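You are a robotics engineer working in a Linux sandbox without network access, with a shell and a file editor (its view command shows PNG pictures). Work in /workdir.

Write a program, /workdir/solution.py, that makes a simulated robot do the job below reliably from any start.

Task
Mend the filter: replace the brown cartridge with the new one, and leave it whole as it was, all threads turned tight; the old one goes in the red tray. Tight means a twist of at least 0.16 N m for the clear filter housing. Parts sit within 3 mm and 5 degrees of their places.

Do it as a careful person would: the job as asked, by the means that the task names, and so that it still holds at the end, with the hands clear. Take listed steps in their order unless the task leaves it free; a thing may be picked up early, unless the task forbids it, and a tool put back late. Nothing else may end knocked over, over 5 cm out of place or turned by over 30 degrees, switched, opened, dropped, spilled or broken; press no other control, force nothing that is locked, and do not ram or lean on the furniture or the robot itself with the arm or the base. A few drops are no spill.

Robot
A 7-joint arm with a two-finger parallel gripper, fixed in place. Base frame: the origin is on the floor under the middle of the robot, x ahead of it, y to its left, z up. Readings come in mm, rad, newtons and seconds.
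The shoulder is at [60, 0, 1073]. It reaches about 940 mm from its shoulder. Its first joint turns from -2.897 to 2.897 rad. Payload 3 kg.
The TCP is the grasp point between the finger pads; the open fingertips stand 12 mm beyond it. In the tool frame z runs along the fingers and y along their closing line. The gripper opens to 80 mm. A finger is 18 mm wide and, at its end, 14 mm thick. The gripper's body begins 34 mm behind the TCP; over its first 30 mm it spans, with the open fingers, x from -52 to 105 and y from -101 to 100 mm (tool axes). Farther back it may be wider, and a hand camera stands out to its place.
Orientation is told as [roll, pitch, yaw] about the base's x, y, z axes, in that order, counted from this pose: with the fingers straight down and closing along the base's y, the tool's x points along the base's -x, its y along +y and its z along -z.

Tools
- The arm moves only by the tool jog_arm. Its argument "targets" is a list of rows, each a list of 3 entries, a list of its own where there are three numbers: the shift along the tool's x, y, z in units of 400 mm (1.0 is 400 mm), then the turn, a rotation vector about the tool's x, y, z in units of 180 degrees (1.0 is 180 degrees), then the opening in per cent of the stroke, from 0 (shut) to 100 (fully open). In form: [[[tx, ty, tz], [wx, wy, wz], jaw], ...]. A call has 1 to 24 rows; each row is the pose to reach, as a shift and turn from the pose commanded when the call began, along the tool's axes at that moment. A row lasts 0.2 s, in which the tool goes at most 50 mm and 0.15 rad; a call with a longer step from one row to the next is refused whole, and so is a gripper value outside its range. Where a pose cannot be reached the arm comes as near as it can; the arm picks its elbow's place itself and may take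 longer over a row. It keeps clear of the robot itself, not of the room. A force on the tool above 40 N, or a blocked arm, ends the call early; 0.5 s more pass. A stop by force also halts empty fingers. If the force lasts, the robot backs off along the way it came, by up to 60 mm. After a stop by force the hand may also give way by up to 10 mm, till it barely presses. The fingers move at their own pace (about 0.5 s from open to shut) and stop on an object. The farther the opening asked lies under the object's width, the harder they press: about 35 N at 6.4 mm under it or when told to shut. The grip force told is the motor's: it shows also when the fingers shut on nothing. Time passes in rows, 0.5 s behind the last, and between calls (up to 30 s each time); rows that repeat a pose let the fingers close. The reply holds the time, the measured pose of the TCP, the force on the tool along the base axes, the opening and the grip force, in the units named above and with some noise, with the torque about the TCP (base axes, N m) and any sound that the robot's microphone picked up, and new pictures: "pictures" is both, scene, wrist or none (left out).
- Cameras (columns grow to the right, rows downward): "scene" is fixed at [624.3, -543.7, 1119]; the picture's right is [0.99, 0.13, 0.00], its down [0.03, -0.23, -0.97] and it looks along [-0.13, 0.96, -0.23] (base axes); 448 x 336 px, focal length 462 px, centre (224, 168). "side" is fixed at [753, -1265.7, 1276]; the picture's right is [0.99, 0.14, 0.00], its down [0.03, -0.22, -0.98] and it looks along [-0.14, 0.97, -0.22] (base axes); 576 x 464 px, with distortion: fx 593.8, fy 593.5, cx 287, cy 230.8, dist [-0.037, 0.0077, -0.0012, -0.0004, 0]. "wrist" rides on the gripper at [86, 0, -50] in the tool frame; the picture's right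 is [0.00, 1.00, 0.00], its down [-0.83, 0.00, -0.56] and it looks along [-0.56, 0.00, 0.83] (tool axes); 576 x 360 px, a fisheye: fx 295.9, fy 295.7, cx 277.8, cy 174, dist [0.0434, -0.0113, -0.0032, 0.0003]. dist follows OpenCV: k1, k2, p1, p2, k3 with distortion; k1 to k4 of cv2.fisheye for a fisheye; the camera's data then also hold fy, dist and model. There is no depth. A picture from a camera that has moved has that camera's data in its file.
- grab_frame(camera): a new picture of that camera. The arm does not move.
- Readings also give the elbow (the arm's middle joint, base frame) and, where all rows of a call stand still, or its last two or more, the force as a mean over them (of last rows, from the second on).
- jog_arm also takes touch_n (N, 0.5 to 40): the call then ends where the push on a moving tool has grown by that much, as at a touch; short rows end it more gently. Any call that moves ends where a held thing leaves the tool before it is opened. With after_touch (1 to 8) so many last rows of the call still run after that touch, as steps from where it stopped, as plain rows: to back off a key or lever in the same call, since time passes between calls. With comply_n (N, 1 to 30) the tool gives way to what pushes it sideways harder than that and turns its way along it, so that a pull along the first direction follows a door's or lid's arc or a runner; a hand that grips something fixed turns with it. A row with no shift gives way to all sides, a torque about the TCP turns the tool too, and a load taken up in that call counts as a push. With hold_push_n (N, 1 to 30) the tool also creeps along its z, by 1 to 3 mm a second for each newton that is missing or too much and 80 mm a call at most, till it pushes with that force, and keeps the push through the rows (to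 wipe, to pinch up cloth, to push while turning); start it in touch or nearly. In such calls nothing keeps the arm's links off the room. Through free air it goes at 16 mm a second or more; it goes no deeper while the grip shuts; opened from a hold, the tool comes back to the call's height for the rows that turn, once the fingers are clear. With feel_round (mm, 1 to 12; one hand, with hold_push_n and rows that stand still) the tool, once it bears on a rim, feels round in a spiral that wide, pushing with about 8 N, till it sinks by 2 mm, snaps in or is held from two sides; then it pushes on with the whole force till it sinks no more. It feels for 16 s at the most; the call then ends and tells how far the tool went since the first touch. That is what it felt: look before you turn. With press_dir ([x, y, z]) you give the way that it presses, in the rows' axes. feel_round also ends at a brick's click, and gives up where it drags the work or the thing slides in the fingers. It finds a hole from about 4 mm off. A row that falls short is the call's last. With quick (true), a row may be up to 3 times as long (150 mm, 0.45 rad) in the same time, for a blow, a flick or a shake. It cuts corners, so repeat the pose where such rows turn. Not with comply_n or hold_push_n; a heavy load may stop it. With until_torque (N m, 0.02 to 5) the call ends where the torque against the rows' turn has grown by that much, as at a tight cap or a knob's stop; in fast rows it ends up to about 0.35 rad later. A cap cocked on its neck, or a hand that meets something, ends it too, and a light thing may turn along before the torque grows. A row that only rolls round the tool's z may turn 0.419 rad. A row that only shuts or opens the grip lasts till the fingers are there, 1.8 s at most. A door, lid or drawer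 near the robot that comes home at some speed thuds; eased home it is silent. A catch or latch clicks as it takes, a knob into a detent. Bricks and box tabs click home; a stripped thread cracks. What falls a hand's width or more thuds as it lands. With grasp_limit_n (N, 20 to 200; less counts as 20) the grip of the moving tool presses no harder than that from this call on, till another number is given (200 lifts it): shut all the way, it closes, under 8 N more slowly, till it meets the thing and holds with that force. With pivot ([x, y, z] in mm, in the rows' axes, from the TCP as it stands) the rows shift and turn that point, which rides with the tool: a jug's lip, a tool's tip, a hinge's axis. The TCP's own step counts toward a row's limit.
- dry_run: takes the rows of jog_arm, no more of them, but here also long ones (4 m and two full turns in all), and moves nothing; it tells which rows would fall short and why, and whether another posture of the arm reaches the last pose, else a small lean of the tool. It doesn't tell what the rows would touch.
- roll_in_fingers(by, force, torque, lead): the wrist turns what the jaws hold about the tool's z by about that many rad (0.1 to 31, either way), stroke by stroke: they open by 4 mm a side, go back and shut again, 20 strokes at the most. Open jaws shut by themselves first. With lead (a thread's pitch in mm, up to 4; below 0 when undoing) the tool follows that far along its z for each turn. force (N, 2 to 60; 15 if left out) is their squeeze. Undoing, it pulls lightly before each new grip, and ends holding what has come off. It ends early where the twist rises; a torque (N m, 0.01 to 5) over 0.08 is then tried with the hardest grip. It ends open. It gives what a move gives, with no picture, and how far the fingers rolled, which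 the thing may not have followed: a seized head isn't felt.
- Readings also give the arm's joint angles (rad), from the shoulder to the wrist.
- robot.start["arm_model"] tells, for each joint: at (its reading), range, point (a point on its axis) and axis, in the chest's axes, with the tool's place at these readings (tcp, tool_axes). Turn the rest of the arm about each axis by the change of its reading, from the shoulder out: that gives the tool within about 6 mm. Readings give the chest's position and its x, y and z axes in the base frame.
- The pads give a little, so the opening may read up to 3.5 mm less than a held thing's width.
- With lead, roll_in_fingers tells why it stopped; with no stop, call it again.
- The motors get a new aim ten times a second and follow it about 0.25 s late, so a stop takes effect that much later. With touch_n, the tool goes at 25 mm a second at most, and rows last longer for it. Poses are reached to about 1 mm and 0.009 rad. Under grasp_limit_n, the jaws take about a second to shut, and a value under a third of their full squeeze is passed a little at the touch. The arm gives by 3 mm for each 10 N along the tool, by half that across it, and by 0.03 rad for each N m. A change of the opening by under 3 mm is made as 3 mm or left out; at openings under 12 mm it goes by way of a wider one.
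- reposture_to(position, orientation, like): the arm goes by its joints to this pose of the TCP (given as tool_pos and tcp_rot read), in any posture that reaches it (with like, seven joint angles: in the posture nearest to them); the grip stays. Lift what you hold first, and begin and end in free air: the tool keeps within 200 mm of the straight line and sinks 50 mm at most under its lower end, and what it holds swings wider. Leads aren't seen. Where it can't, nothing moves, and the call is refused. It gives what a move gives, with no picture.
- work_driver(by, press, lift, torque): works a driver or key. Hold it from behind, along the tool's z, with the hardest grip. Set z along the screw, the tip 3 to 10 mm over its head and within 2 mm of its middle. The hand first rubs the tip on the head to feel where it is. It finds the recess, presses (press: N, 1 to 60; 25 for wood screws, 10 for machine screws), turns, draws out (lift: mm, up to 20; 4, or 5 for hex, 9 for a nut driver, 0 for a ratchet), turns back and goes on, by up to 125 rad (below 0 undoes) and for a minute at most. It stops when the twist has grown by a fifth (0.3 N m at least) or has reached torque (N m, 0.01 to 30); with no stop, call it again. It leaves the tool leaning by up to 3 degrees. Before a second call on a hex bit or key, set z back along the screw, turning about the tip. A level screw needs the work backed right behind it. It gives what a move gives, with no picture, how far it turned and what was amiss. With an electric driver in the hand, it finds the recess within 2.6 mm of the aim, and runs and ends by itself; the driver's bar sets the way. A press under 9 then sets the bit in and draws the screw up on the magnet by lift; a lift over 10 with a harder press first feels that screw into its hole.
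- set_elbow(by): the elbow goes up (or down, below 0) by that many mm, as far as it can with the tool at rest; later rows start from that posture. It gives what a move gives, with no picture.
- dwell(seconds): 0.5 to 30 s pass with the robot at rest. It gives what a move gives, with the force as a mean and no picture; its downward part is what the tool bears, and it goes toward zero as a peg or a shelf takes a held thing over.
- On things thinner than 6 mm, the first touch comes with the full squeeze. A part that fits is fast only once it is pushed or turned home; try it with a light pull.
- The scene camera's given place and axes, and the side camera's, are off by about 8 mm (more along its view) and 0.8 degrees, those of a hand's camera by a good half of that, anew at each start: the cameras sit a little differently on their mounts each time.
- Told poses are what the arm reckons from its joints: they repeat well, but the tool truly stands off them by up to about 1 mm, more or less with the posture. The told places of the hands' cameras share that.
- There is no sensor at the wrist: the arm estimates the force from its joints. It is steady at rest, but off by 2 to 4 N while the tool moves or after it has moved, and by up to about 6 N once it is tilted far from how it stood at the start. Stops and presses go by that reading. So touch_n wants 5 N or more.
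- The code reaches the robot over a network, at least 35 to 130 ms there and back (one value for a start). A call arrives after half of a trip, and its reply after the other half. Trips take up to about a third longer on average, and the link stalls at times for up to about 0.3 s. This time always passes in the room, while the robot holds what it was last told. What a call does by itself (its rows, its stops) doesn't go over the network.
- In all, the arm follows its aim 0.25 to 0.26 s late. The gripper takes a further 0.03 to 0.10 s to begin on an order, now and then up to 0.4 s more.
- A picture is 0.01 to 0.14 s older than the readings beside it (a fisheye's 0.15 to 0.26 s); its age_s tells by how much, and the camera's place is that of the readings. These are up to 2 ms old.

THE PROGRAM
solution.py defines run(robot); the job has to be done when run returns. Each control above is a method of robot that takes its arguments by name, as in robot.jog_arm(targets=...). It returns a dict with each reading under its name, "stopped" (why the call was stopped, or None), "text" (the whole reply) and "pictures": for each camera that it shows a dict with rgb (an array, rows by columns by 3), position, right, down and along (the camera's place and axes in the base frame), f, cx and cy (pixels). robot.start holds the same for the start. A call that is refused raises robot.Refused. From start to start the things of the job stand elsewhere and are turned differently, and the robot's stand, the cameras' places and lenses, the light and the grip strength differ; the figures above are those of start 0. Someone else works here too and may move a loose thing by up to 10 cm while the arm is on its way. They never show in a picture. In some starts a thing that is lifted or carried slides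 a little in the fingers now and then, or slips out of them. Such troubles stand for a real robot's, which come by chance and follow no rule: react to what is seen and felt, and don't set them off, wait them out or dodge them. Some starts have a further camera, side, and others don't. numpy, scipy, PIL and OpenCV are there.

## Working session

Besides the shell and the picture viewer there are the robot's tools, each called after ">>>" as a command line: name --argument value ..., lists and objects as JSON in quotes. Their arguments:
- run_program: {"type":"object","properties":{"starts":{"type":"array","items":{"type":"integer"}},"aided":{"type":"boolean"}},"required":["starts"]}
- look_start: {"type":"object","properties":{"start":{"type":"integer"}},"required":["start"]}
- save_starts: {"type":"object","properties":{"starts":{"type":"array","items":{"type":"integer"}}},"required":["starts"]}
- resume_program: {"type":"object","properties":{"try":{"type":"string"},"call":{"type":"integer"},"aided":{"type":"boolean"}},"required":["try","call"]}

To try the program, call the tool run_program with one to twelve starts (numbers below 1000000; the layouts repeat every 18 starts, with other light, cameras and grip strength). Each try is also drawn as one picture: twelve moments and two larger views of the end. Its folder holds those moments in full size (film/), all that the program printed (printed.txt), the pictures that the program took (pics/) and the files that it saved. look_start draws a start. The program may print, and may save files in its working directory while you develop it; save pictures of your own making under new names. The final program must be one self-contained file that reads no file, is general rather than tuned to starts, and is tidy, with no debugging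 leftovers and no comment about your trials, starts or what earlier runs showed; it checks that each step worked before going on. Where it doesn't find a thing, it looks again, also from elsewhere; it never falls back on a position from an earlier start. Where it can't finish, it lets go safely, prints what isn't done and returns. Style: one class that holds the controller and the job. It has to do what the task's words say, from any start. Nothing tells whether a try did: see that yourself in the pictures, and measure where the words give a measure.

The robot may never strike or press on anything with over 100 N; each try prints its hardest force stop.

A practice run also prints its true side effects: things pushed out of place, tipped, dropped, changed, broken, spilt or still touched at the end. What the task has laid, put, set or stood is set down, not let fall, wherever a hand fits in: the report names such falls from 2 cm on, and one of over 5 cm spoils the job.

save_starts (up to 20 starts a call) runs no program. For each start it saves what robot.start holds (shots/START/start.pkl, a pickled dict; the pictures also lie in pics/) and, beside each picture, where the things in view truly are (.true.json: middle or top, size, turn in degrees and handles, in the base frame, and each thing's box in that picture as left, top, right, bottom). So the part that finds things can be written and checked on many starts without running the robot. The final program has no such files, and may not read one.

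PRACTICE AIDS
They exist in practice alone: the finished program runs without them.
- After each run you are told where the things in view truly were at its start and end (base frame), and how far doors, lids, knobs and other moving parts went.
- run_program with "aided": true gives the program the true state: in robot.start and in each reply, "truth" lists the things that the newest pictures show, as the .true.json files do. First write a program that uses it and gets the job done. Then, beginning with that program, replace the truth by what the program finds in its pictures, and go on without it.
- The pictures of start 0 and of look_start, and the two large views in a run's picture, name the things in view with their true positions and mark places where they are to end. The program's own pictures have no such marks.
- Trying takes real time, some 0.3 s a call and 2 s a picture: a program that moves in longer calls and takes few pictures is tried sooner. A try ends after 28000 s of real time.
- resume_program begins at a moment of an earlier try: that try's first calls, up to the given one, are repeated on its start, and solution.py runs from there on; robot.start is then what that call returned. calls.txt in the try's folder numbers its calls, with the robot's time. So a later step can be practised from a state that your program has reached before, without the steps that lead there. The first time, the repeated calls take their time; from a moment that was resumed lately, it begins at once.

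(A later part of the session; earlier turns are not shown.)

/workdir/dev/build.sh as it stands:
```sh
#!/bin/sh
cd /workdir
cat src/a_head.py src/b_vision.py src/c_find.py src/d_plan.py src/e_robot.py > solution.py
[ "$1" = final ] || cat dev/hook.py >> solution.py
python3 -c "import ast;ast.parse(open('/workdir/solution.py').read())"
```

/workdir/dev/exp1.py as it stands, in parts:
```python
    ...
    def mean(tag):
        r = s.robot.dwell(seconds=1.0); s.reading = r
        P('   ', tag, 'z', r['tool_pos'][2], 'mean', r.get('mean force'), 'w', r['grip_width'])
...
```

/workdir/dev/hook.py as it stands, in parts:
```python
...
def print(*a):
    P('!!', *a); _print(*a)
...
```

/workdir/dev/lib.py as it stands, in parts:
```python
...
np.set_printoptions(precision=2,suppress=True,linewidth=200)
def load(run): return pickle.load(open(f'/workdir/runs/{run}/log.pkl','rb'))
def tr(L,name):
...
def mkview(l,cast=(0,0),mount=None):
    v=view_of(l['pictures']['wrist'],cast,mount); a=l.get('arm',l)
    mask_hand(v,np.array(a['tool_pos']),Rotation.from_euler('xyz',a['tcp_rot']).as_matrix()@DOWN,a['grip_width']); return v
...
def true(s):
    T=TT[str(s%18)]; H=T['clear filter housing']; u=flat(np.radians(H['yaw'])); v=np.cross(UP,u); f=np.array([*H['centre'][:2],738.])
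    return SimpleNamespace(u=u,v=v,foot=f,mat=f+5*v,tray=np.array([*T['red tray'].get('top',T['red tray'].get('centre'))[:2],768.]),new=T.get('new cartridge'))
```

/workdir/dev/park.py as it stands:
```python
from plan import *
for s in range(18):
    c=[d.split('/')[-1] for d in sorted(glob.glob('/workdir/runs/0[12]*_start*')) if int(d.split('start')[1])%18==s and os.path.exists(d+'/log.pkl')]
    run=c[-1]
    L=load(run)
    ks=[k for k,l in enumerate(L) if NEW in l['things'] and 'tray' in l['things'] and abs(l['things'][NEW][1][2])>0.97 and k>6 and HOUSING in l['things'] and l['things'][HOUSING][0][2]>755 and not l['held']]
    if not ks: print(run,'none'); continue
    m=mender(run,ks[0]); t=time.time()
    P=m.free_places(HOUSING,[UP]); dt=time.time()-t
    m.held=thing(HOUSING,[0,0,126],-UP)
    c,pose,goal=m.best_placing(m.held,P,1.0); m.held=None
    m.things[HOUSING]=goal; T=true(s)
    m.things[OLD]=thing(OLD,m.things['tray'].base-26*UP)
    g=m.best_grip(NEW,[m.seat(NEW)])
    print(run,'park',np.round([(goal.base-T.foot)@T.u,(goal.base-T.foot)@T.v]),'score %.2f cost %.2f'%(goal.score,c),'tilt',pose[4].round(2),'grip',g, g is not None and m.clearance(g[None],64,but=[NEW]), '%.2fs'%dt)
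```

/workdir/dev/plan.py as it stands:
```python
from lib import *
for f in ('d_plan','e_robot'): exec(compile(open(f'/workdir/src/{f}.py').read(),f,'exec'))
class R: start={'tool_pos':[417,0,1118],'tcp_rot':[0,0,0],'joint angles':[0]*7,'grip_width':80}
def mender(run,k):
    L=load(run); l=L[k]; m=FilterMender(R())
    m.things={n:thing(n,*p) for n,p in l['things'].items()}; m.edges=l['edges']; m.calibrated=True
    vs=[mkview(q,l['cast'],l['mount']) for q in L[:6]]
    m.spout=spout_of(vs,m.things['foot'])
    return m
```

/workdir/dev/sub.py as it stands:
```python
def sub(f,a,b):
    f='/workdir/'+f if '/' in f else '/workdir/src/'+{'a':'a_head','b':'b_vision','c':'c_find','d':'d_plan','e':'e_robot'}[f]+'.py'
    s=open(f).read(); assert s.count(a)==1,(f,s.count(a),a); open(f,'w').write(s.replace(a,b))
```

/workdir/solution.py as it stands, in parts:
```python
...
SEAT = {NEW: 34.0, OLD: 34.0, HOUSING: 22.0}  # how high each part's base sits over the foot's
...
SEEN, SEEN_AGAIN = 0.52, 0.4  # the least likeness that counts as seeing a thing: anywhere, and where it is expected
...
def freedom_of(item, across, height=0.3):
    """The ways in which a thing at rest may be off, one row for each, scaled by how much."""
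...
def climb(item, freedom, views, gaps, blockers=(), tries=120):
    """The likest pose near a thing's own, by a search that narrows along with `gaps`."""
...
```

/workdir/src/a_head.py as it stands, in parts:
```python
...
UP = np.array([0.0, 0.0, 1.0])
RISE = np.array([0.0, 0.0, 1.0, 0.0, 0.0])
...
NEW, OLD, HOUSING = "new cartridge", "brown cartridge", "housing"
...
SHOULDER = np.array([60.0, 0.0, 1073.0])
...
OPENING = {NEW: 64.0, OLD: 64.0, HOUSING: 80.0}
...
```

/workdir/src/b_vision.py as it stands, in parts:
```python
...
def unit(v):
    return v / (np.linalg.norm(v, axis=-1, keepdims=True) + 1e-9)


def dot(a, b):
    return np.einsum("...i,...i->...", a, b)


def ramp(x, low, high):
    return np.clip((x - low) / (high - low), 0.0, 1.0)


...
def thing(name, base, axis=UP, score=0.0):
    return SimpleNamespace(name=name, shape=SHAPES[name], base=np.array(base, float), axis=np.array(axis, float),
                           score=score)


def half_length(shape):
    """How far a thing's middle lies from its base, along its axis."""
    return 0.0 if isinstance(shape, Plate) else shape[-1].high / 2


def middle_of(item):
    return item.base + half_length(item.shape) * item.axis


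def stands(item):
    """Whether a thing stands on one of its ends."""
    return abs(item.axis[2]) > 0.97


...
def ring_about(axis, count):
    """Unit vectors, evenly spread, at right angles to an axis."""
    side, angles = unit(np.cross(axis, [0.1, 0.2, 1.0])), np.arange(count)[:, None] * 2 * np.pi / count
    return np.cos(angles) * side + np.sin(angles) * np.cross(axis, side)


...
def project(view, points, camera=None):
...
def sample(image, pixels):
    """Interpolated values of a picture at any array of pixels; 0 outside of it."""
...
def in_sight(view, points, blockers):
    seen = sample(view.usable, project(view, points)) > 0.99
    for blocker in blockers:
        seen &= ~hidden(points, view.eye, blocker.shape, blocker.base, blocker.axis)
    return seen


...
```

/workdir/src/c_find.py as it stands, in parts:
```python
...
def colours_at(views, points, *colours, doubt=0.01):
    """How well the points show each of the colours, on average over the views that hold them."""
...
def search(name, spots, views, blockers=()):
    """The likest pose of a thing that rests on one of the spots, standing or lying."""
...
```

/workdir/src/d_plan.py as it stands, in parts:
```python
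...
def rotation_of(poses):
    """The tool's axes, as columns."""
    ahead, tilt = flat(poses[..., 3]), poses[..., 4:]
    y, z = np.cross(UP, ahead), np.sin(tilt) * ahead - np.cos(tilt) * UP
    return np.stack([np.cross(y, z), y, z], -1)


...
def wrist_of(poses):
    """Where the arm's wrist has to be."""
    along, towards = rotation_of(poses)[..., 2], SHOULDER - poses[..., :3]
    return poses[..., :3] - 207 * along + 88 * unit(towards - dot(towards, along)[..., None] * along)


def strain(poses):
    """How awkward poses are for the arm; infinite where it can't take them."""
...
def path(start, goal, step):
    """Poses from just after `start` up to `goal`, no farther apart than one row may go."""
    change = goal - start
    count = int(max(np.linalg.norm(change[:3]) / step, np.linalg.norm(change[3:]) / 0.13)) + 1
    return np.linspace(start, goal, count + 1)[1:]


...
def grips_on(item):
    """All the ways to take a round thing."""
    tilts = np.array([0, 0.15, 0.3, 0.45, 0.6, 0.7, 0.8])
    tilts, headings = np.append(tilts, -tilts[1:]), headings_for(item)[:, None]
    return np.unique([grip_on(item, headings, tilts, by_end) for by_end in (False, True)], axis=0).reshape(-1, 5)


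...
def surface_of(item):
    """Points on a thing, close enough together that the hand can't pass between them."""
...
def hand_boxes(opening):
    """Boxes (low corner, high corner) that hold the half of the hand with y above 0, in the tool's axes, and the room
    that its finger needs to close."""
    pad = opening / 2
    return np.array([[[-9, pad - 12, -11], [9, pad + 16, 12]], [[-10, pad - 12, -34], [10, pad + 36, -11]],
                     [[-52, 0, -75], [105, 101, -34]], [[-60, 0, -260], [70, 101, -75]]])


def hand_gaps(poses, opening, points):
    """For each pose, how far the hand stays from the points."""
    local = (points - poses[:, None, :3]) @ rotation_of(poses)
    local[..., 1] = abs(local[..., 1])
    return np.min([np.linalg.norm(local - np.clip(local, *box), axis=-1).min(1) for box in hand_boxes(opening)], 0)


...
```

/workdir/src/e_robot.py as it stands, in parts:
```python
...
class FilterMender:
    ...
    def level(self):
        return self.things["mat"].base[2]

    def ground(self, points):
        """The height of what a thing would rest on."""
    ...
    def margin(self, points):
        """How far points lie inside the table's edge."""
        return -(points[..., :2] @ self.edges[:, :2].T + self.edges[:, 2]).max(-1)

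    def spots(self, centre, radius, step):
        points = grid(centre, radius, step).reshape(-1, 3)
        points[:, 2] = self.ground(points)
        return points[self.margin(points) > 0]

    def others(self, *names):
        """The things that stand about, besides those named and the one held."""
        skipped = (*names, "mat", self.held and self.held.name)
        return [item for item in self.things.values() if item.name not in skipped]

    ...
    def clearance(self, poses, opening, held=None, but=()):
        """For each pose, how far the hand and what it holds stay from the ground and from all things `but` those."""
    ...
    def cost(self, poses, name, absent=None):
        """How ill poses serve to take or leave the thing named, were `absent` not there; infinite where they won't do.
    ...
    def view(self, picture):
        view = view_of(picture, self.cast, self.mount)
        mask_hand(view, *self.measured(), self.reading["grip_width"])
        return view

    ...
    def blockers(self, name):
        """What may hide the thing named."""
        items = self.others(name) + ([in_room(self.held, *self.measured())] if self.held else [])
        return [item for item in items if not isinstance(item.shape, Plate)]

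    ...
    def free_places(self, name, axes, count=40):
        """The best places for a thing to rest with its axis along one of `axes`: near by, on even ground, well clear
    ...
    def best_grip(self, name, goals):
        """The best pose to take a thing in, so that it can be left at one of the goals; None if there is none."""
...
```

View /workdir/dev/m.png

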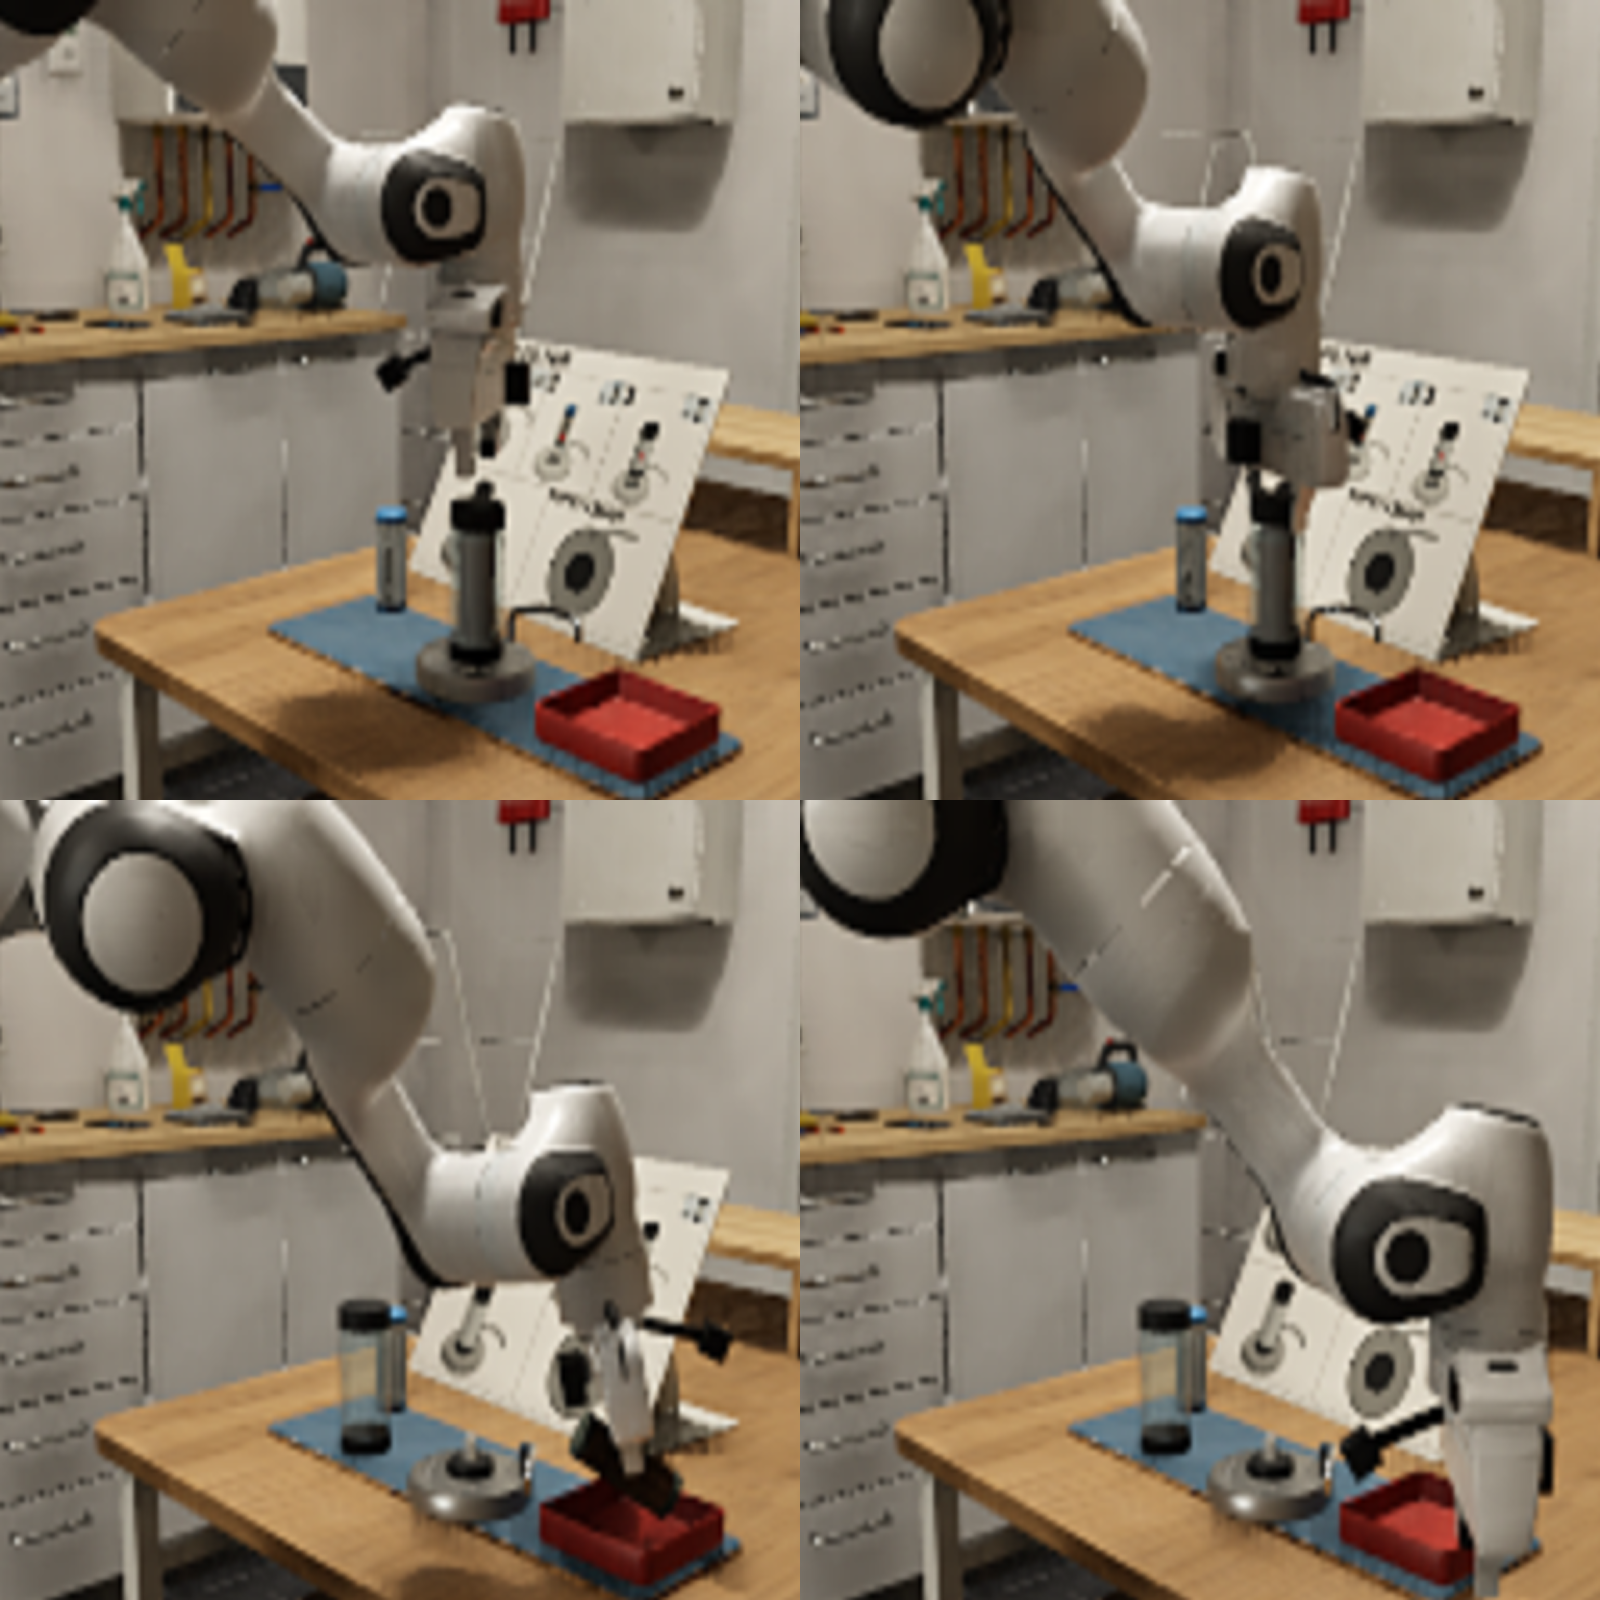

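```bash
cd /workdir/dev && python3 - <<'E'
from sub import sub
sub('d','''                     [[-52, 0, -75], [105, 101, -34]], [[-60, 0, -260], [70, 101, -75]]])''','''                     [[-34, 0, -135], [34, 101, -34]], [[-52, 0, -110], [105, 32, -34]], [[-65, 0, -290], [65, 65, -95]]])''')
sub('d','''    """For each pose, how far the hand stays from the points."""
    local = (points - poses[:, None, :3]) @ rotation_of(poses)
    local[..., 1] = abs(local[..., 1])
    return np.min([np.linalg.norm(local - np.clip(local, *box), axis=-1).min(1) for box in hand_boxes(opening)], 0)
''','''    """For each pose, how far the hand and the forearm stay from the points."""
    local, wrist = (points - poses[:, None, :3]) @ rotation_of(poses), wrist_of(poses)[:, None]
    local[..., 1] = abs(local[..., 1])
    gaps = [np.linalg.norm(local - np.clip(local, *box), axis=-1) for box in hand_boxes(opening)]
    forearm = unit(SHOULDER - wrist)
    nearest = wrist + np.clip(dot(points - wrist, forearm), 0, 250)[..., None] * forearm
    return np.min([*gaps, np.linalg.norm(points - nearest, axis=-1) - 65], (0, 2))
''')
E
python3 - <<'E'
from plan import *
for run,k,n in (('025_start17',31,NEW),('025_start111',30,HOUSING),('025_start110',17,OLD)):
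    m=mender(run,k); item=m.things[n]; print(run,item.base,item.axis, 'leaflet',m.things['leaflet'].base)
    grips=grips_on(item); st=np.maximum(strain(grips),strain(grips+80*RISE)); ok=np.isfinite(st)
    g=m.clearance(grips[ok],OPENING[n],but=[n])
    for a,b,c in zip(grips[ok],st[ok],g):
        if n!=OLD or c>3: print('  ',a,round(b,2),round(c,1))
    print(m.best_grip(n,m.free_places(n,[UP])))
E
python3 park.py
```

```text
025_start17 [600.15 643.75 749.26] [ 0.75  0.67 -0.01] leaflet [824.17 776.37 862.61]
   [615.05 657.09 751.99   0.73   0.6 ] 1.93 -34.9
   [615.05 657.09 751.99   0.73   0.7 ] 1.71 -55.7
   [615.05 657.09 751.99   0.73   0.8 ] 1.67 -75.7
   [615.05 657.09 751.99   3.87  -0.6 ] 2.08 -14.8
   [615.05 657.09 751.99   3.87  -0.7 ] 1.86 -15.7
   [615.05 657.09 751.99   3.87  -0.8 ] 1.82 -15.8
   [615.05 657.09 751.99   0.73   0.7 ] 1.71 -55.7
   [615.05 657.09 751.99   0.73   0.8 ] 1.67 -75.7
   [615.05 657.09 751.99   3.87  -0.7 ] 1.86 -15.7
   [615.05 657.09 751.99   3.87  -0.8 ] 1.82 -15.8
None
025_start111 [581.55 748.38 760.29] [ 0.74 -0.67 -0.03] leaflet [841.32 692.6  863.  ]
None
025_start110 [702.59 409.23 758.19] [-0.67  0.7   0.23] leaflet [695.24 763.03 862.2 ]
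   [689.13 423.31 765.71  -0.81  -0.3 ] 1.23 6.5
   [689.13 423.31 765.71  -0.81  -0.45] 2.07 6.3
None
024_start108 park [-237.  -17.] score 2.83 cost 2.84 tilt 0.0 grip [468.71 446.09 820.73   1.83   0.  ] [35.63] 0.50s
024_start109 park [-331.  -67.] score 3.49 cost 3.49 tilt 0.0 grip [587.23 578.8  821.28   0.83   0.15] [55.03] 0.61s
025_start110 park [-148.  -30.] score 3.21 cost 3.21 tilt 0.0 grip [469.62 681.99 821.14   4.03  -0.15] [28.95] 0.50s
025_start111 park [-240.   25.] score 3.04 cost 3.04 tilt 0.0 grip [504.88 515.24 821.7    1.61   0.  ] [29.48] 0.74s
025_start112 park [-91. 134.] score 2.64 cost 2.64 tilt 0.0 grip [382.22 598.05 821.29   0.58   0.  ] [29.1] 1.00s
025_start113 park [-127. -124.] score 3.30 cost 3.31 tilt 0.0 grip [381.64 584.68 821.55   0.82   0.  ] [28.35] 1.01s
025_start114 park [-130. -124.] score 3.52 cost 3.53 tilt 0.0 grip [316.35 640.86 820.7    2.19   0.  ] [27.85] 0.88s
025_start115 park [-147.   43.] score 2.34 cost 2.34 tilt 0.0 grip [283.59 556.6  821.57   0.19   0.  ] [32.79] 0.97s
025_start116 park [-165. -122.] score 3.62 cost 3.62 tilt 0.0 grip [515.45 673.77 821.33   1.48   0.3 ] [35.85] 0.44s
025_start117 park [-167. -122.] score 3.04 cost 3.05 tilt 0.0 grip [405.6  631.78 821.6    1.07   0.  ] [30.45] 0.81s
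025_start118 park [-147.   45.] score 2.27 cost 2.28 tilt 0.0 grip [289.51 580.5  822.47   1.19   0.  ] [34.22] 0.98s
025_start119 park [-238.  -14.] score 2.97 cost 2.98 tilt 0.0 grip [420.75 613.12 821.5    1.79   0.  ] [37.31] 0.43s
025_start120 park [ -92. -124.] score 4.01 cost 4.01 tilt 0.0 grip [385.27 653.3  821.35   1.11   0.  ] [32.83] 0.79s
024_start103 park [-140. -122.] score 3.04 cost 3.05 tilt 0.0 grip [461.68 638.3  821.6    1.01   0.  ] [29.19] 0.73s
024_start104 park [-130. -127.] score 3.14 cost 3.19 tilt 0.0 grip [666.97 158.8  821.6    0.01   0.  ] [42.65] 1.01s
024_start105 park [-232.  -31.] score 2.58 cost 2.59 tilt 0.0 grip [502.51 474.48 821.22   0.57   0.  ] [45.43] 0.47s
024_start106 park [-233.   41.] score 1.59 cost 1.59 tilt 0.0 grip [363.98 437.35 821.28   0.96   0.  ] [57.37] 0.85s
025_start17 park [-165. -124.] score 4.14 cost 4.14 tilt 0.0 grip [547.08 690.17 821.01   0.96   0.45] [36.3] 0.26s
```

```bash
cd /workdir/dev && python3 - <<'E'
from sub import sub
sub('e','''/ 150 + 4 * ramp(room, 110, 25) ** 2
                                   + 2 * ramp(margin, 200, 70) + 3''','''/ 150 + 3 * ramp(room, 90, 25) ** 2
                                   + 4 * ramp(margin, 230, 70) ** 2 + (spot[2] < self.level()) / 2 + 3''')
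sub('e','390, 26):','390, 20):')
sub('e','count + 80','count + 120')
E
python3 park.py; python3 - <<'E'
from plan import *
m=mender('025_start17',31); grips=grips_on(m.things[NEW])
print(m.cost(grips,NEW,HOUSING).min(), m.cost(grips,NEW).min())
P=m.free_places(HOUSING,[UP]); T=true(17)
print([(np.round([(p.base-T.foot)@T.u,(p.base-T.foot)@T.v]),round(p.score,2)) for p in P[:4]])
m.things[HOUSING]=P[0]; print(m.best_grip(NEW,m.free_places(NEW,[UP])))
E
```

```text
024_start108 park [-54. 129.] score 2.73 cost 2.79 tilt 0.0 grip [468.71 446.09 820.73   0.83   0.  ] [44.19] 0.63s
024_start109 park [-325.  -50.] score 4.13 cost 4.14 tilt 0.0 grip [587.23 578.8  821.28   0.83   0.15] [39.84] 0.73s
025_start110 park [-171.  -36.] score 2.35 cost 2.35 tilt 0.0 grip [469.62 681.99 821.14   4.28  -0.15] [32.13] 0.63s
025_start111 park [-227.   49.] score 2.86 cost 2.86 tilt 0.0 grip [504.88 515.24 821.7    1.36   0.  ] [28.78] 0.92s
025_start112 park [-84. 133.] score 2.33 cost 2.34 tilt 0.0 grip [382.22 598.05 821.29   0.58   0.  ] [34.34] 1.13s
025_start113 park [-140.   47.] score 3.10 cost 3.15 tilt 0.0 grip [381.64 584.68 821.55  -0.18   0.3 ] [28.41] 1.13s
025_start114 park [-115.   48.] score 3.47 cost 3.47 tilt 0.0 grip [316.35 640.86 820.7   -0.31   0.  ] [26.49] 1.10s
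025_start115 park [-141.   48.] score 1.74 cost 1.74 tilt 0.0 grip [283.59 556.6  821.57   0.69   0.  ] [31.77] 1.25s
025_start116 park [-324.  -78.] score 4.96 cost 4.98 tilt 0.0 grip [515.45 673.77 821.33   0.98   0.3 ] [47.85] 0.56s
025_start117 park [-327.  -22.] score 3.86 cost 3.87 tilt 0.0 grip [405.6  631.78 821.6    0.57   0.  ] [35.32] 1.07s
025_start118 park [-155.   36.] score 1.51 cost 1.52 tilt 0.0 grip [289.51 580.5  822.47   0.69   0.  ] [32.78] 1.25s
025_start119 park [-226.  -38.] score 3.58 cost 3.60 tilt 0.0 grip [420.75 613.12 821.5    2.04   0.  ] [28.7] 0.57s
025_start120 park [-128.  -24.] score 4.16 cost 4.27 tilt 0.0 grip [385.27 653.3  821.35  -0.39   0.3 ] [24.92] 1.01s
024_start103 park [-138.  -22.] score 2.74 cost 2.76 tilt 0.0 grip [461.68 638.3  821.6   -0.49   0.  ] [25.5] 0.93s
024_start104 park [-130.   33.] score 2.48 cost 2.54 tilt 0.0 grip [666.97 158.8  821.6   -0.49   0.  ] [28.99] 1.26s
024_start105 park [-238.   -9.] score 2.35 cost 2.36 tilt 0.0 grip [502.51 474.48 821.22   0.32   0.  ] [31.5] 0.62s
024_start106 park [-182.   47.] score 1.28 cost 1.28 tilt 0.0 grip [363.98 437.35 821.28   0.96   0.  ] [47.94] 1.10s
025_start17 park [-325.  -80.] score 5.45 cost 5.46 tilt 0.0 grip [547.08 690.17 821.01   0.96   0.45] [73.18] 0.39s
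inf inf
[(array([-170.,  -38.]), np.float64(1.16)), (array([-198.,  -38.]), np.float64(1.24)), (array([-184.,  -23.]), np.float64(1.37)), (array([-226.,  -38.]), np.float64(1.52))]
None
```

```bash
cd /workdir/dev && python3 - <<'E'
from plan import *
m=mender('025_start17',31); g=np.array([[615.05,657.09,751.99,3.87,t] for t in (-.6,-.7,-.8)])
print(wrist_of(g))
for it in m.others(NEW): print(it.name, hand_gaps(g,64,surface_of(it)))
print(m.clearance(g,64,but=[NEW,HOUSING]))
R_=rotation_of(g)
for low,high in hand_boxes(64):
    c=np.array([[x,y,high[2]] for x in (low[0],high[0]) for y in (-high[1],high[1])]); c=g[:,None,:3]+c@R_.transpose(0,2,1); print((c[...,2]-m.ground(c)).min(1))
E
```

```text
[[488.25 517.36 874.43]
 [482.44 507.86 855.61]
 [479.33 498.78 836.31]]
foot [2.37 0.   0.  ]
housing [-14.88 -15.81 -12.26]
leaflet [79.29 79.25 79.37]
tray [143.05 143.02 143.01]
brown cartridge [191.41 191.41 191.41]
[  2.37  -6.18 -15.79]
[6.81 6.82 6.98]
[25.23 23.76 22.28]
[ 1.67 -3.09 -7.89]
[12.49  6.3   0.18]
[34.51 23.59 12.37]
```

```bash
cd /workdir/dev && python3 - <<'E'
from sub import sub
sub('d','''                     [[-34, 0, -135], [34, 101, -34]], [[-52, 0, -110], [105, 32, -34]], [[-65, 0, -290], [65, 65, -95]]])''','''                     [[-25, 0, -60], [25, 101, -34]], [[-34, 0, -135], [34, 101, -60]],
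                     [[-52, 0, -110], [105, 32, -34]], [[-65, 0, -290], [65, 65, -95]]])''')
E
cat > ends.py <<'E'
from lib import *
rows=[]
for d in sorted(glob.glob('/workdir/runs/02[3-9]_start*')+glob.glob('/workdir/runs/03*_start*')):
    if not os.path.exists(d+'/log.pkl'): continue
    run=d.split('/')[-1]; L=load(run)
    for k,l in enumerate(L[6:-1],6):
      for name,key in ((HOUSING,'housing'),(NEW,'new')):
        if name not in L[k+1]['things'] or l['held']: continue
        t=[t for t in l['truth'] if key in t['name'] and 'centre' in t]
        if not t: continue
        t=t[0]; it=thing(name,*L[k+1]['things'][name])
        if np.linalg.norm(middle_of(it)-t['centre'])>9 or (it.base[2]>755 and stands(it) and t['tilt']<20): continue
        ti=np.radians(t['tilt'])
        v=mkview(l,l['cast'],l['mount'])
        for sign in (-1,1):
            face=middle_of(it)+sign*half_length(it.shape)*it.axis; e=v.eye-face; dist=np.linalg.norm(e); c=sign*unit(e)@it.axis
            if c<0.45 or dist>330 or dist<110 or not in_sight(v,face+25*ring_about(it.axis,8),[]).all(): continue
            if stands(it): opn=t['tilt']>90
            else: opn=None
            ring=ring_about(it.axis,16); S=lambda r:sample(v.tones[...,0],project(v,face+r*ring))
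            if name==HOUSING: val=np.median(S(6))-np.percentile(np.concatenate([S(18),S(22),S(25)]),20)
            else: val=np.percentile(S(4),25)-np.median(S(15))
            px=project(v,face).round().astype(int); r=int(40*296/dist)
            crop=cv2.getRectSubPix(np.uint8(np.clip(v.rgb,0,255)),(2*r,2*r),tuple(map(float,px)))
            rows.append((name,run,k,opn,val,c,cv2.resize(crop,(100,100))))
for name in (HOUSING,NEW):
    R=sorted([r for r in rows if r[0]==name],key=lambda r:r[4]); print(name,len(R))
    print(' closed',np.percentile([r[4] for r in R if r[3]==False],[0,5,50,95,100]),' open',[round(r[4],2) for r in R if r[3]],'lying',[round(r[4],2) for r in R if r[3] is None])
    sel=R[-28:] if name==HOUSING else R[:28]
    ims=[cv2.putText(r[6][:,:,::-1].copy(),'%.2f'%r[4],(2,14),0,0.5,(0,255,255),1) for r in sel]
    cv2.imwrite('m_%s.png'%name[:3],np.vstack([np.hstack(ims[:14]),np.hstack(ims[14:28])]))
cv2.imwrite('m.png',np.vstack([cv2.imread('m_hou.png'),cv2.imread('m_new.png')]))
E
python3 ends.py
```

```text
housing 82
 closed [-0.04 -0.01  0.1   0.4   0.63]  open [np.float32(2.02), np.float32(2.05), np.float32(2.06), np.float32(2.08), np.float32(2.1)] lying [np.float32(0.43), np.float32(1.25), np.float32(1.36), np.float32(1.71), np.float32(1.82), np.float32(1.95), np.float32(1.98)]
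new cartridge 105
 closed [-0.3  -0.12 -0.    0.01  0.06]  open [] lying [np.float32(-1.17), np.float32(-0.98), np.float32(-0.98), np.float32(-0.81), np.float32(-0.41), np.float32(-0.04), np.float32(-0.03), np.float32(-0.02), np.float32(-0.01), np.float32(0.04)]
```

View /workdir/dev/m.png

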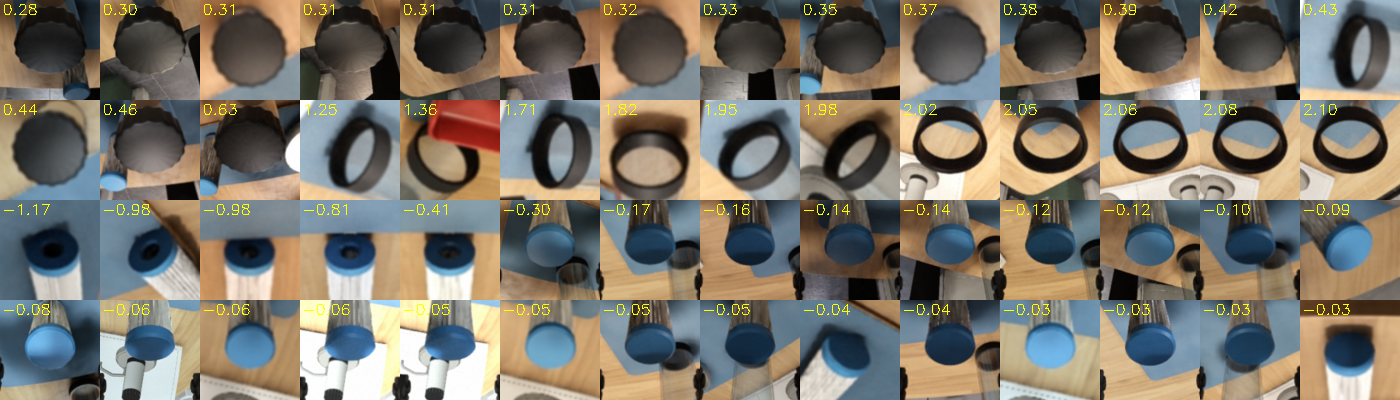

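```bash
cd /workdir/dev && sed -i 's/else: val=np.percentile(S(4),25)-np.median(S(15))/else: val=np.percentile(np.concatenate([S(3),S(5.5)]),15)-np.percentile(S(14),25)/' ends.py && python3 ends.py | tail -2; cat > fp.py <<'E'
from plan import *
import multiprocessing as mp
def one(run):
    L=load(run); l=L[7]
    if NEW not in l['things']: return run,None
    m=mender(run,6); vs=[mkview(q,l['cast'],l['mount']) for q in L[:3]]
    real=m.things[NEW]; sp=m.spots(m.things['mat'].base,620,10)
    a=search(NEW,sp,vs,m.blockers(NEW))
    b=search(NEW,sp[np.linalg.norm(sp-middle_of(real),axis=1)>130],vs,m.blockers(NEW)+[real])
    h=search(HOUSING,sp,vs,m.blockers(NEW)+[real])
    o=search(OLD,sp,vs,m.blockers(NEW)+[real])
    T=true(int(run.split('start')[1])); uv=lambda i:np.round([(middle_of(i)-T.foot)@T.u,(middle_of(i)-T.foot)@T.v])
    return run,'real %.2f | false new %.2f %s | housing %.2f %s margin %.0f | old %.2f %s'%(a.score,b.score,uv(b),h.score,uv(h),m.margin(h.base),o.score,uv(o))
if __name__=='__main__':
    runs=[d.split('/')[-1] for p in sys.argv[1:] for d in sorted(glob.glob('/workdir/runs/'+p+'*')) if os.path.exists(d+'/log.pkl') and '102' not in d]
    cv2.setNumThreads(1)
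    with mp.Pool(2) as p:
        for r,t in p.imap(one,runs): print(r,t,flush=True)
E
OMP_NUM_THREADS=1 python3 fp.py 024 025
```

```text
new cartridge 105
 closed [-0.1  -0.04  0.01  0.16  0.25]  open [] lying [np.float32(-1.05), np.float32(-0.92), np.float32(-0.84), np.float32(-0.62), np.float32(-0.27), np.float32(0.04), np.float32(0.08), np.float32(0.08), np.float32(0.09), np.float32(0.14)]
024_start100 real 0.72 | false new 0.42 [47. -4.] | housing 0.38 [468. 171.] margin -20 | old 0.42 [463. 328.]
024_start101 real 0.82 | false new 0.34 [51.  1.] | housing 0.49 [-473.  333.] margin -2 | old 0.45 [-465.  373.]
024_start103 real 0.84 | false new 0.33 [-50.  -0.] | housing 0.46 [-479.  -78.] margin 9 | old 0.50 [-249. -185.]
024_start104 real 0.86 | false new 0.41 [47. -9.] | housing 0.49 [-480.  340.] margin 7 | old 0.45 [463. 598.]
024_start105 real 0.87 | false new 0.39 [47. -3.] | housing 0.52 [472. 149.] margin -0 | old 0.49 [469. 333.]
024_start106 real 0.65 | false new 0.30 [77. 66.] | housing 0.48 [-478.  337.] margin -5 | old 0.35 [-40. 231.]
024_start107 real 0.86 | false new 0.39 [21. 64.] | housing 0.49 [-477.  343.] margin -1 | old 0.55 [470. 278.]
024_start108 real 0.84 | false new 0.29 [38. 65.] | housing 0.57 [473. 409.] margin -4 | old 0.47 [480. 302.]
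024_start109 real 0.88 | false new 0.34 [-47.  -8.] | housing 0.48 [-474.  317.] margin -7 | old 0.40 [467. 277.]
024_start17 real 0.83 | false new 0.35 [-48.  -4.] | housing 0.49 [-476.  333.] margin -8 | old 0.54 [467. 156.]
024_start8 real 0.80 | false new 0.29 [48. -1.] | housing 0.45 [470. 179.] margin -9 | old 0.32 [466. 318.]
025_start110 real 0.86 | false new 0.35 [-50.  -2.] | housing 0.44 [ 414. -213.] margin 8 | old 0.44 [468. -18.]
025_start111 real 0.84 | false new 0.38 [48. -1.] | housing 0.49 [488. 143.] margin -14 | old 0.59 [469. 310.]
025_start112 real 0.89 | false new 0.37 [17. 65.] | housing 0.51 [475. 154.] margin -6 | old 0.50 [468.  21.]
025_start113 real 0.88 | false new 0.35 [18. 65.] | housing 0.52 [473. 399.] margin -4 | old 0.51 [467.  44.]
025_start114 real 0.86 | false new 0.32 [-50.  -2.] | housing 0.46 [-476.  329.] margin -6 | old 0.47 [465.  68.]
025_start115 real 0.88 | false new 0.34 [48. -3.] | housing 0.49 [-475.  319.] margin -5 | old 0.46 [470. 362.]
025_start116 real 0.89 | false new 0.31 [50. -1.] | housing 0.51 [-472.  317.] margin -2 | old 0.46 [-463.  367.]
025_start117 real 0.79 | false new 0.34 [14. 67.] | housing 0.50 [-474.  320.] margin 7 | old 0.47 [465.  30.]
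025_start118 real 0.57 | false new 0.29 [33. 69.] | housing 0.71 [ 503. -118.] margin -25 | old 0.87 [ 511. -117.]
025_start119 real 0.81 | false new 0.37 [13. 64.] | housing 0.68 [ 566. -141.] margin -25 | old 0.68 [ 569. -114.]
025_start120 real 0.87 | false new 0.34 [-49.  -4.] | housing 0.56 [485. 151.] margin -6 | old 0.50 [479. -73.]
025_start17 real 0.83 | false new 0.36 [-48.  -4.] | housing 0.44 [474. 186.] margin -4 | old 0.46 [468. 118.]
```

```bash
cd /workdir/dev && python3 - <<'E'
from sub import sub
sub('c','''    """Whether the end face of a round thing, with its middle at `face`, is the open one."""
    ring = ring_about(item.axis, 16)
    if item.name == HOUSING:
        return colours_at([view], face + 9 * ring, "wood", "blue", "red").sum(0).mean() > 0.4
    middle, around = (sample(view.tones[..., 0], project(view, face + radius * ring)) for radius in (4, 15))
    return np.percentile(middle, 25) < np.median(around) - 0.35
''','''    """Whether the end face of a round thing, with its middle at `face`, is the open one: there the housing lets light
    through its black collar, and a cartridge has a dark bore."""
    def lightness(percentile, *radii):
        points = face + np.multiply.outer(radii, ring_about(item.axis, 16))
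        return np.percentile(sample(view.tones[..., 0], project(view, points)), percentile)

    if item.name == HOUSING:
        return lightness(50, 6) > lightness(20, 18, 22, 25) + 0.9
    return lightness(15, 3, 5.5) < lightness(25, 14) - 0.19
''')
sub('e','return points[self.margin(points) > 0]','return points[self.margin(points) > 35]')
E
OMP_NUM_THREADS=1 python3 fp.py 025; python3 - <<'E'
from lib import *
L=load('025_start118'); l=L[7]; it=thing(NEW,*l['things'][NEW]); ims=[]
for k in (0,1,2,6):
    v=mkview(L[k],l['cast'],l['mount']); c=project(v,middle_of(it)).astype(int); r=40 if k<6 else 70
    box=(c[0]-r,c[1]-r,c[0]+r,c[1]+r)
    row=[cv2.resize(np.uint8(np.clip(v.rgb,0,255))[box[1]:box[3],box[0]:box[2],::-1],(300,300))]
    for n in('blue','pale'): row.append(cv2.resize(cv2.cvtColor(np.uint8(255*v.colours[n][box[1]:box[3],box[0]:box[2]]),8),(300,300)))
    ims.append(np.vstack(row))
print(l['cast']); cv2.imwrite('m.png',np.hstack(ims))
E
```

```text
025_start110 real 0.86 | false new 0.35 [-50.  -2.] | housing 0.38 [ 11. -43.] margin 170 | old 0.33 [-250.  111.]
025_start111 real 0.84 | false new 0.38 [48. -1.] | housing 0.40 [-61.  -7.] margin 215 | old 0.34 [ 68. 281.]
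025_start112 real 0.89 | false new 0.37 [17. 65.] | housing 0.36 [-394. -174.] margin -37 | old 0.29 [-47. 308.]
025_start113 real 0.88 | false new 0.35 [18. 65.] | housing 0.41 [  5. -45.] margin 160 | old 0.39 [-9. 36.]
025_start114 real 0.86 | false new 0.32 [-50.  -2.] | housing 0.38 [ 13. -45.] margin 158 | old 0.33 [ 37. 100.]
025_start115 real 0.88 | false new 0.34 [48. -3.] | housing 0.37 [ 12. -42.] margin 165 | old 0.34 [ 26. 251.]
025_start116 real 0.89 | false new 0.31 [50. -1.] | housing 0.36 [ 13. -44.] margin 164 | old 0.30 [ 30. 239.]
025_start117 real 0.79 | false new 0.34 [14. 67.] | housing 0.34 [-387. -173.] margin -25 | old 0.37 [ 57. 279.]
025_start118 real 0.57 | false new 0.29 [33. 69.] | housing 0.52 [ 483. -133.] margin -21 | old 0.54 [ 475. -102.]
025_start119 real 0.81 | false new 0.37 [13. 64.] | housing 0.62 [ 531. -146.] margin -15 | old 0.57 [508. -93.]
025_start120 real 0.87 | false new 0.34 [-49.  -4.] | housing 0.42 [  3. -43.] margin 166 | old 0.43 [463. -59.]
025_start17 real 0.83 | false new 0.36 [-48.  -4.] | housing 0.38 [ -3. -45.] margin 165 | old 0.41 [ 68. 308.]
[0.04 0.  ]
```

View /workdir/dev/m.png

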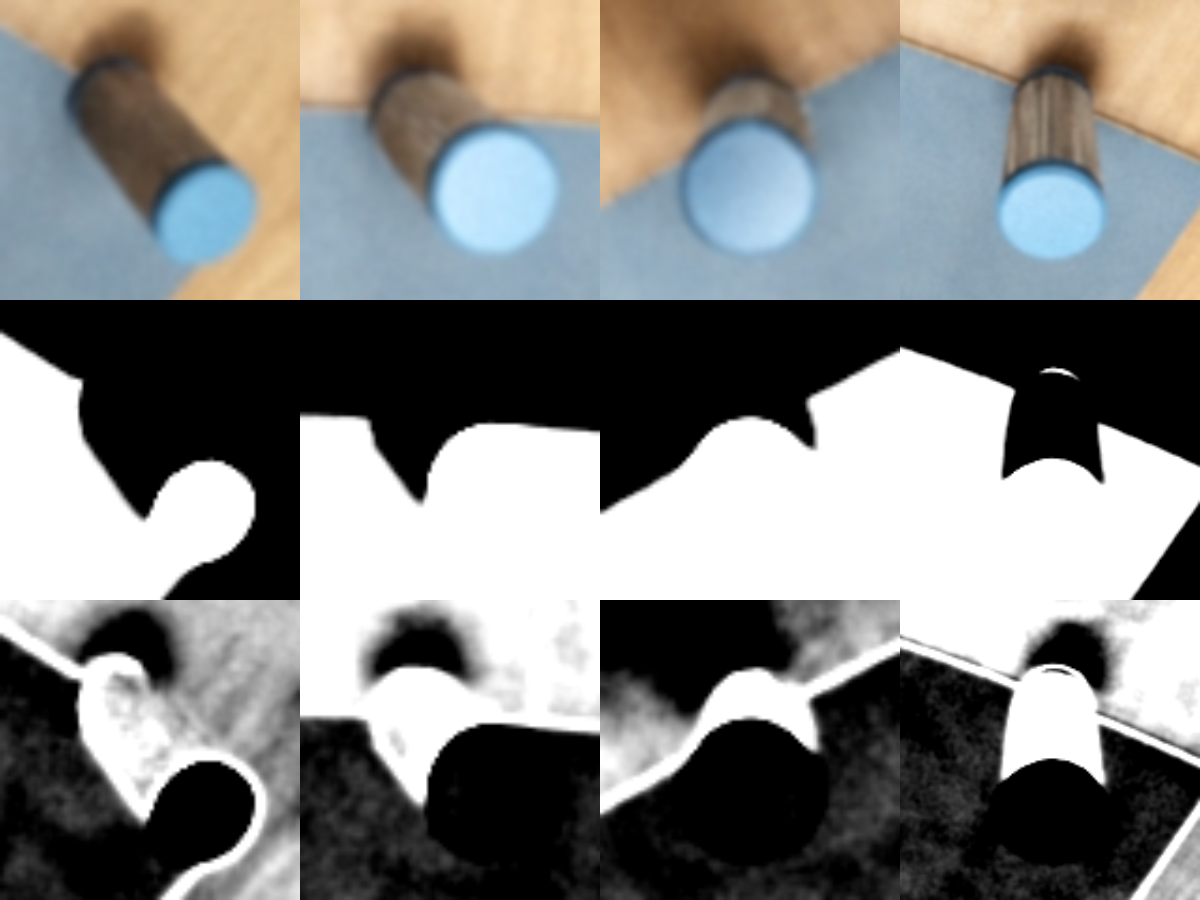

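```bash
cd /workdir/dev && python3 - <<'E'
from sub import sub
sub('c','''        found.append(climb(item, freedom_of(item, gap * 0.7), views, gap * np.array([1, 0.8, 0.6, 0.5, 0.43]), blockers))
''','''        freedom = freedom_of(item, gap * 0.7, 8.0 if name in SEAT and not stands(item) else 0.3)
        item = climb(item, freedom, views, gap * np.array([1, 0.8, 0.6, 0.5, 0.43]), blockers)
        item.score *= np.linalg.norm((spots - middle_of(item))[:, :2], axis=1).min() < 3 * gap
        found.append(item)
''')
sub('a','SEEN, SEEN_AGAIN = 0.52, 0.4','SEEN, SEEN_AGAIN = 0.48, 0.4')
E
OMP_NUM_THREADS=1 python3 fp.py 025_start118 025_start119 025_start120; cd /workdir && dev/build.sh && cat dev/fault.py >> solution.py && echo "KINDS=['housing off','old','new','housing on']" >> solution.py
```

```text
025_start118 real 0.57 | false new 0.35 [38. 65.] | housing 0.66 [ 476. -122.] margin 3 | old 0.84 [ 472. -125.]
025_start119 real 0.81 | false new 0.32 [51. -2.] | housing 0.62 [ 532. -147.] margin -13 | old 0.59 [ 524. -139.]
025_start120 real 0.87 | false new 0.36 [15. 67.] | housing 0.42 [  3. -43.] margin 166 | old 0.39 [459. -62.]
```

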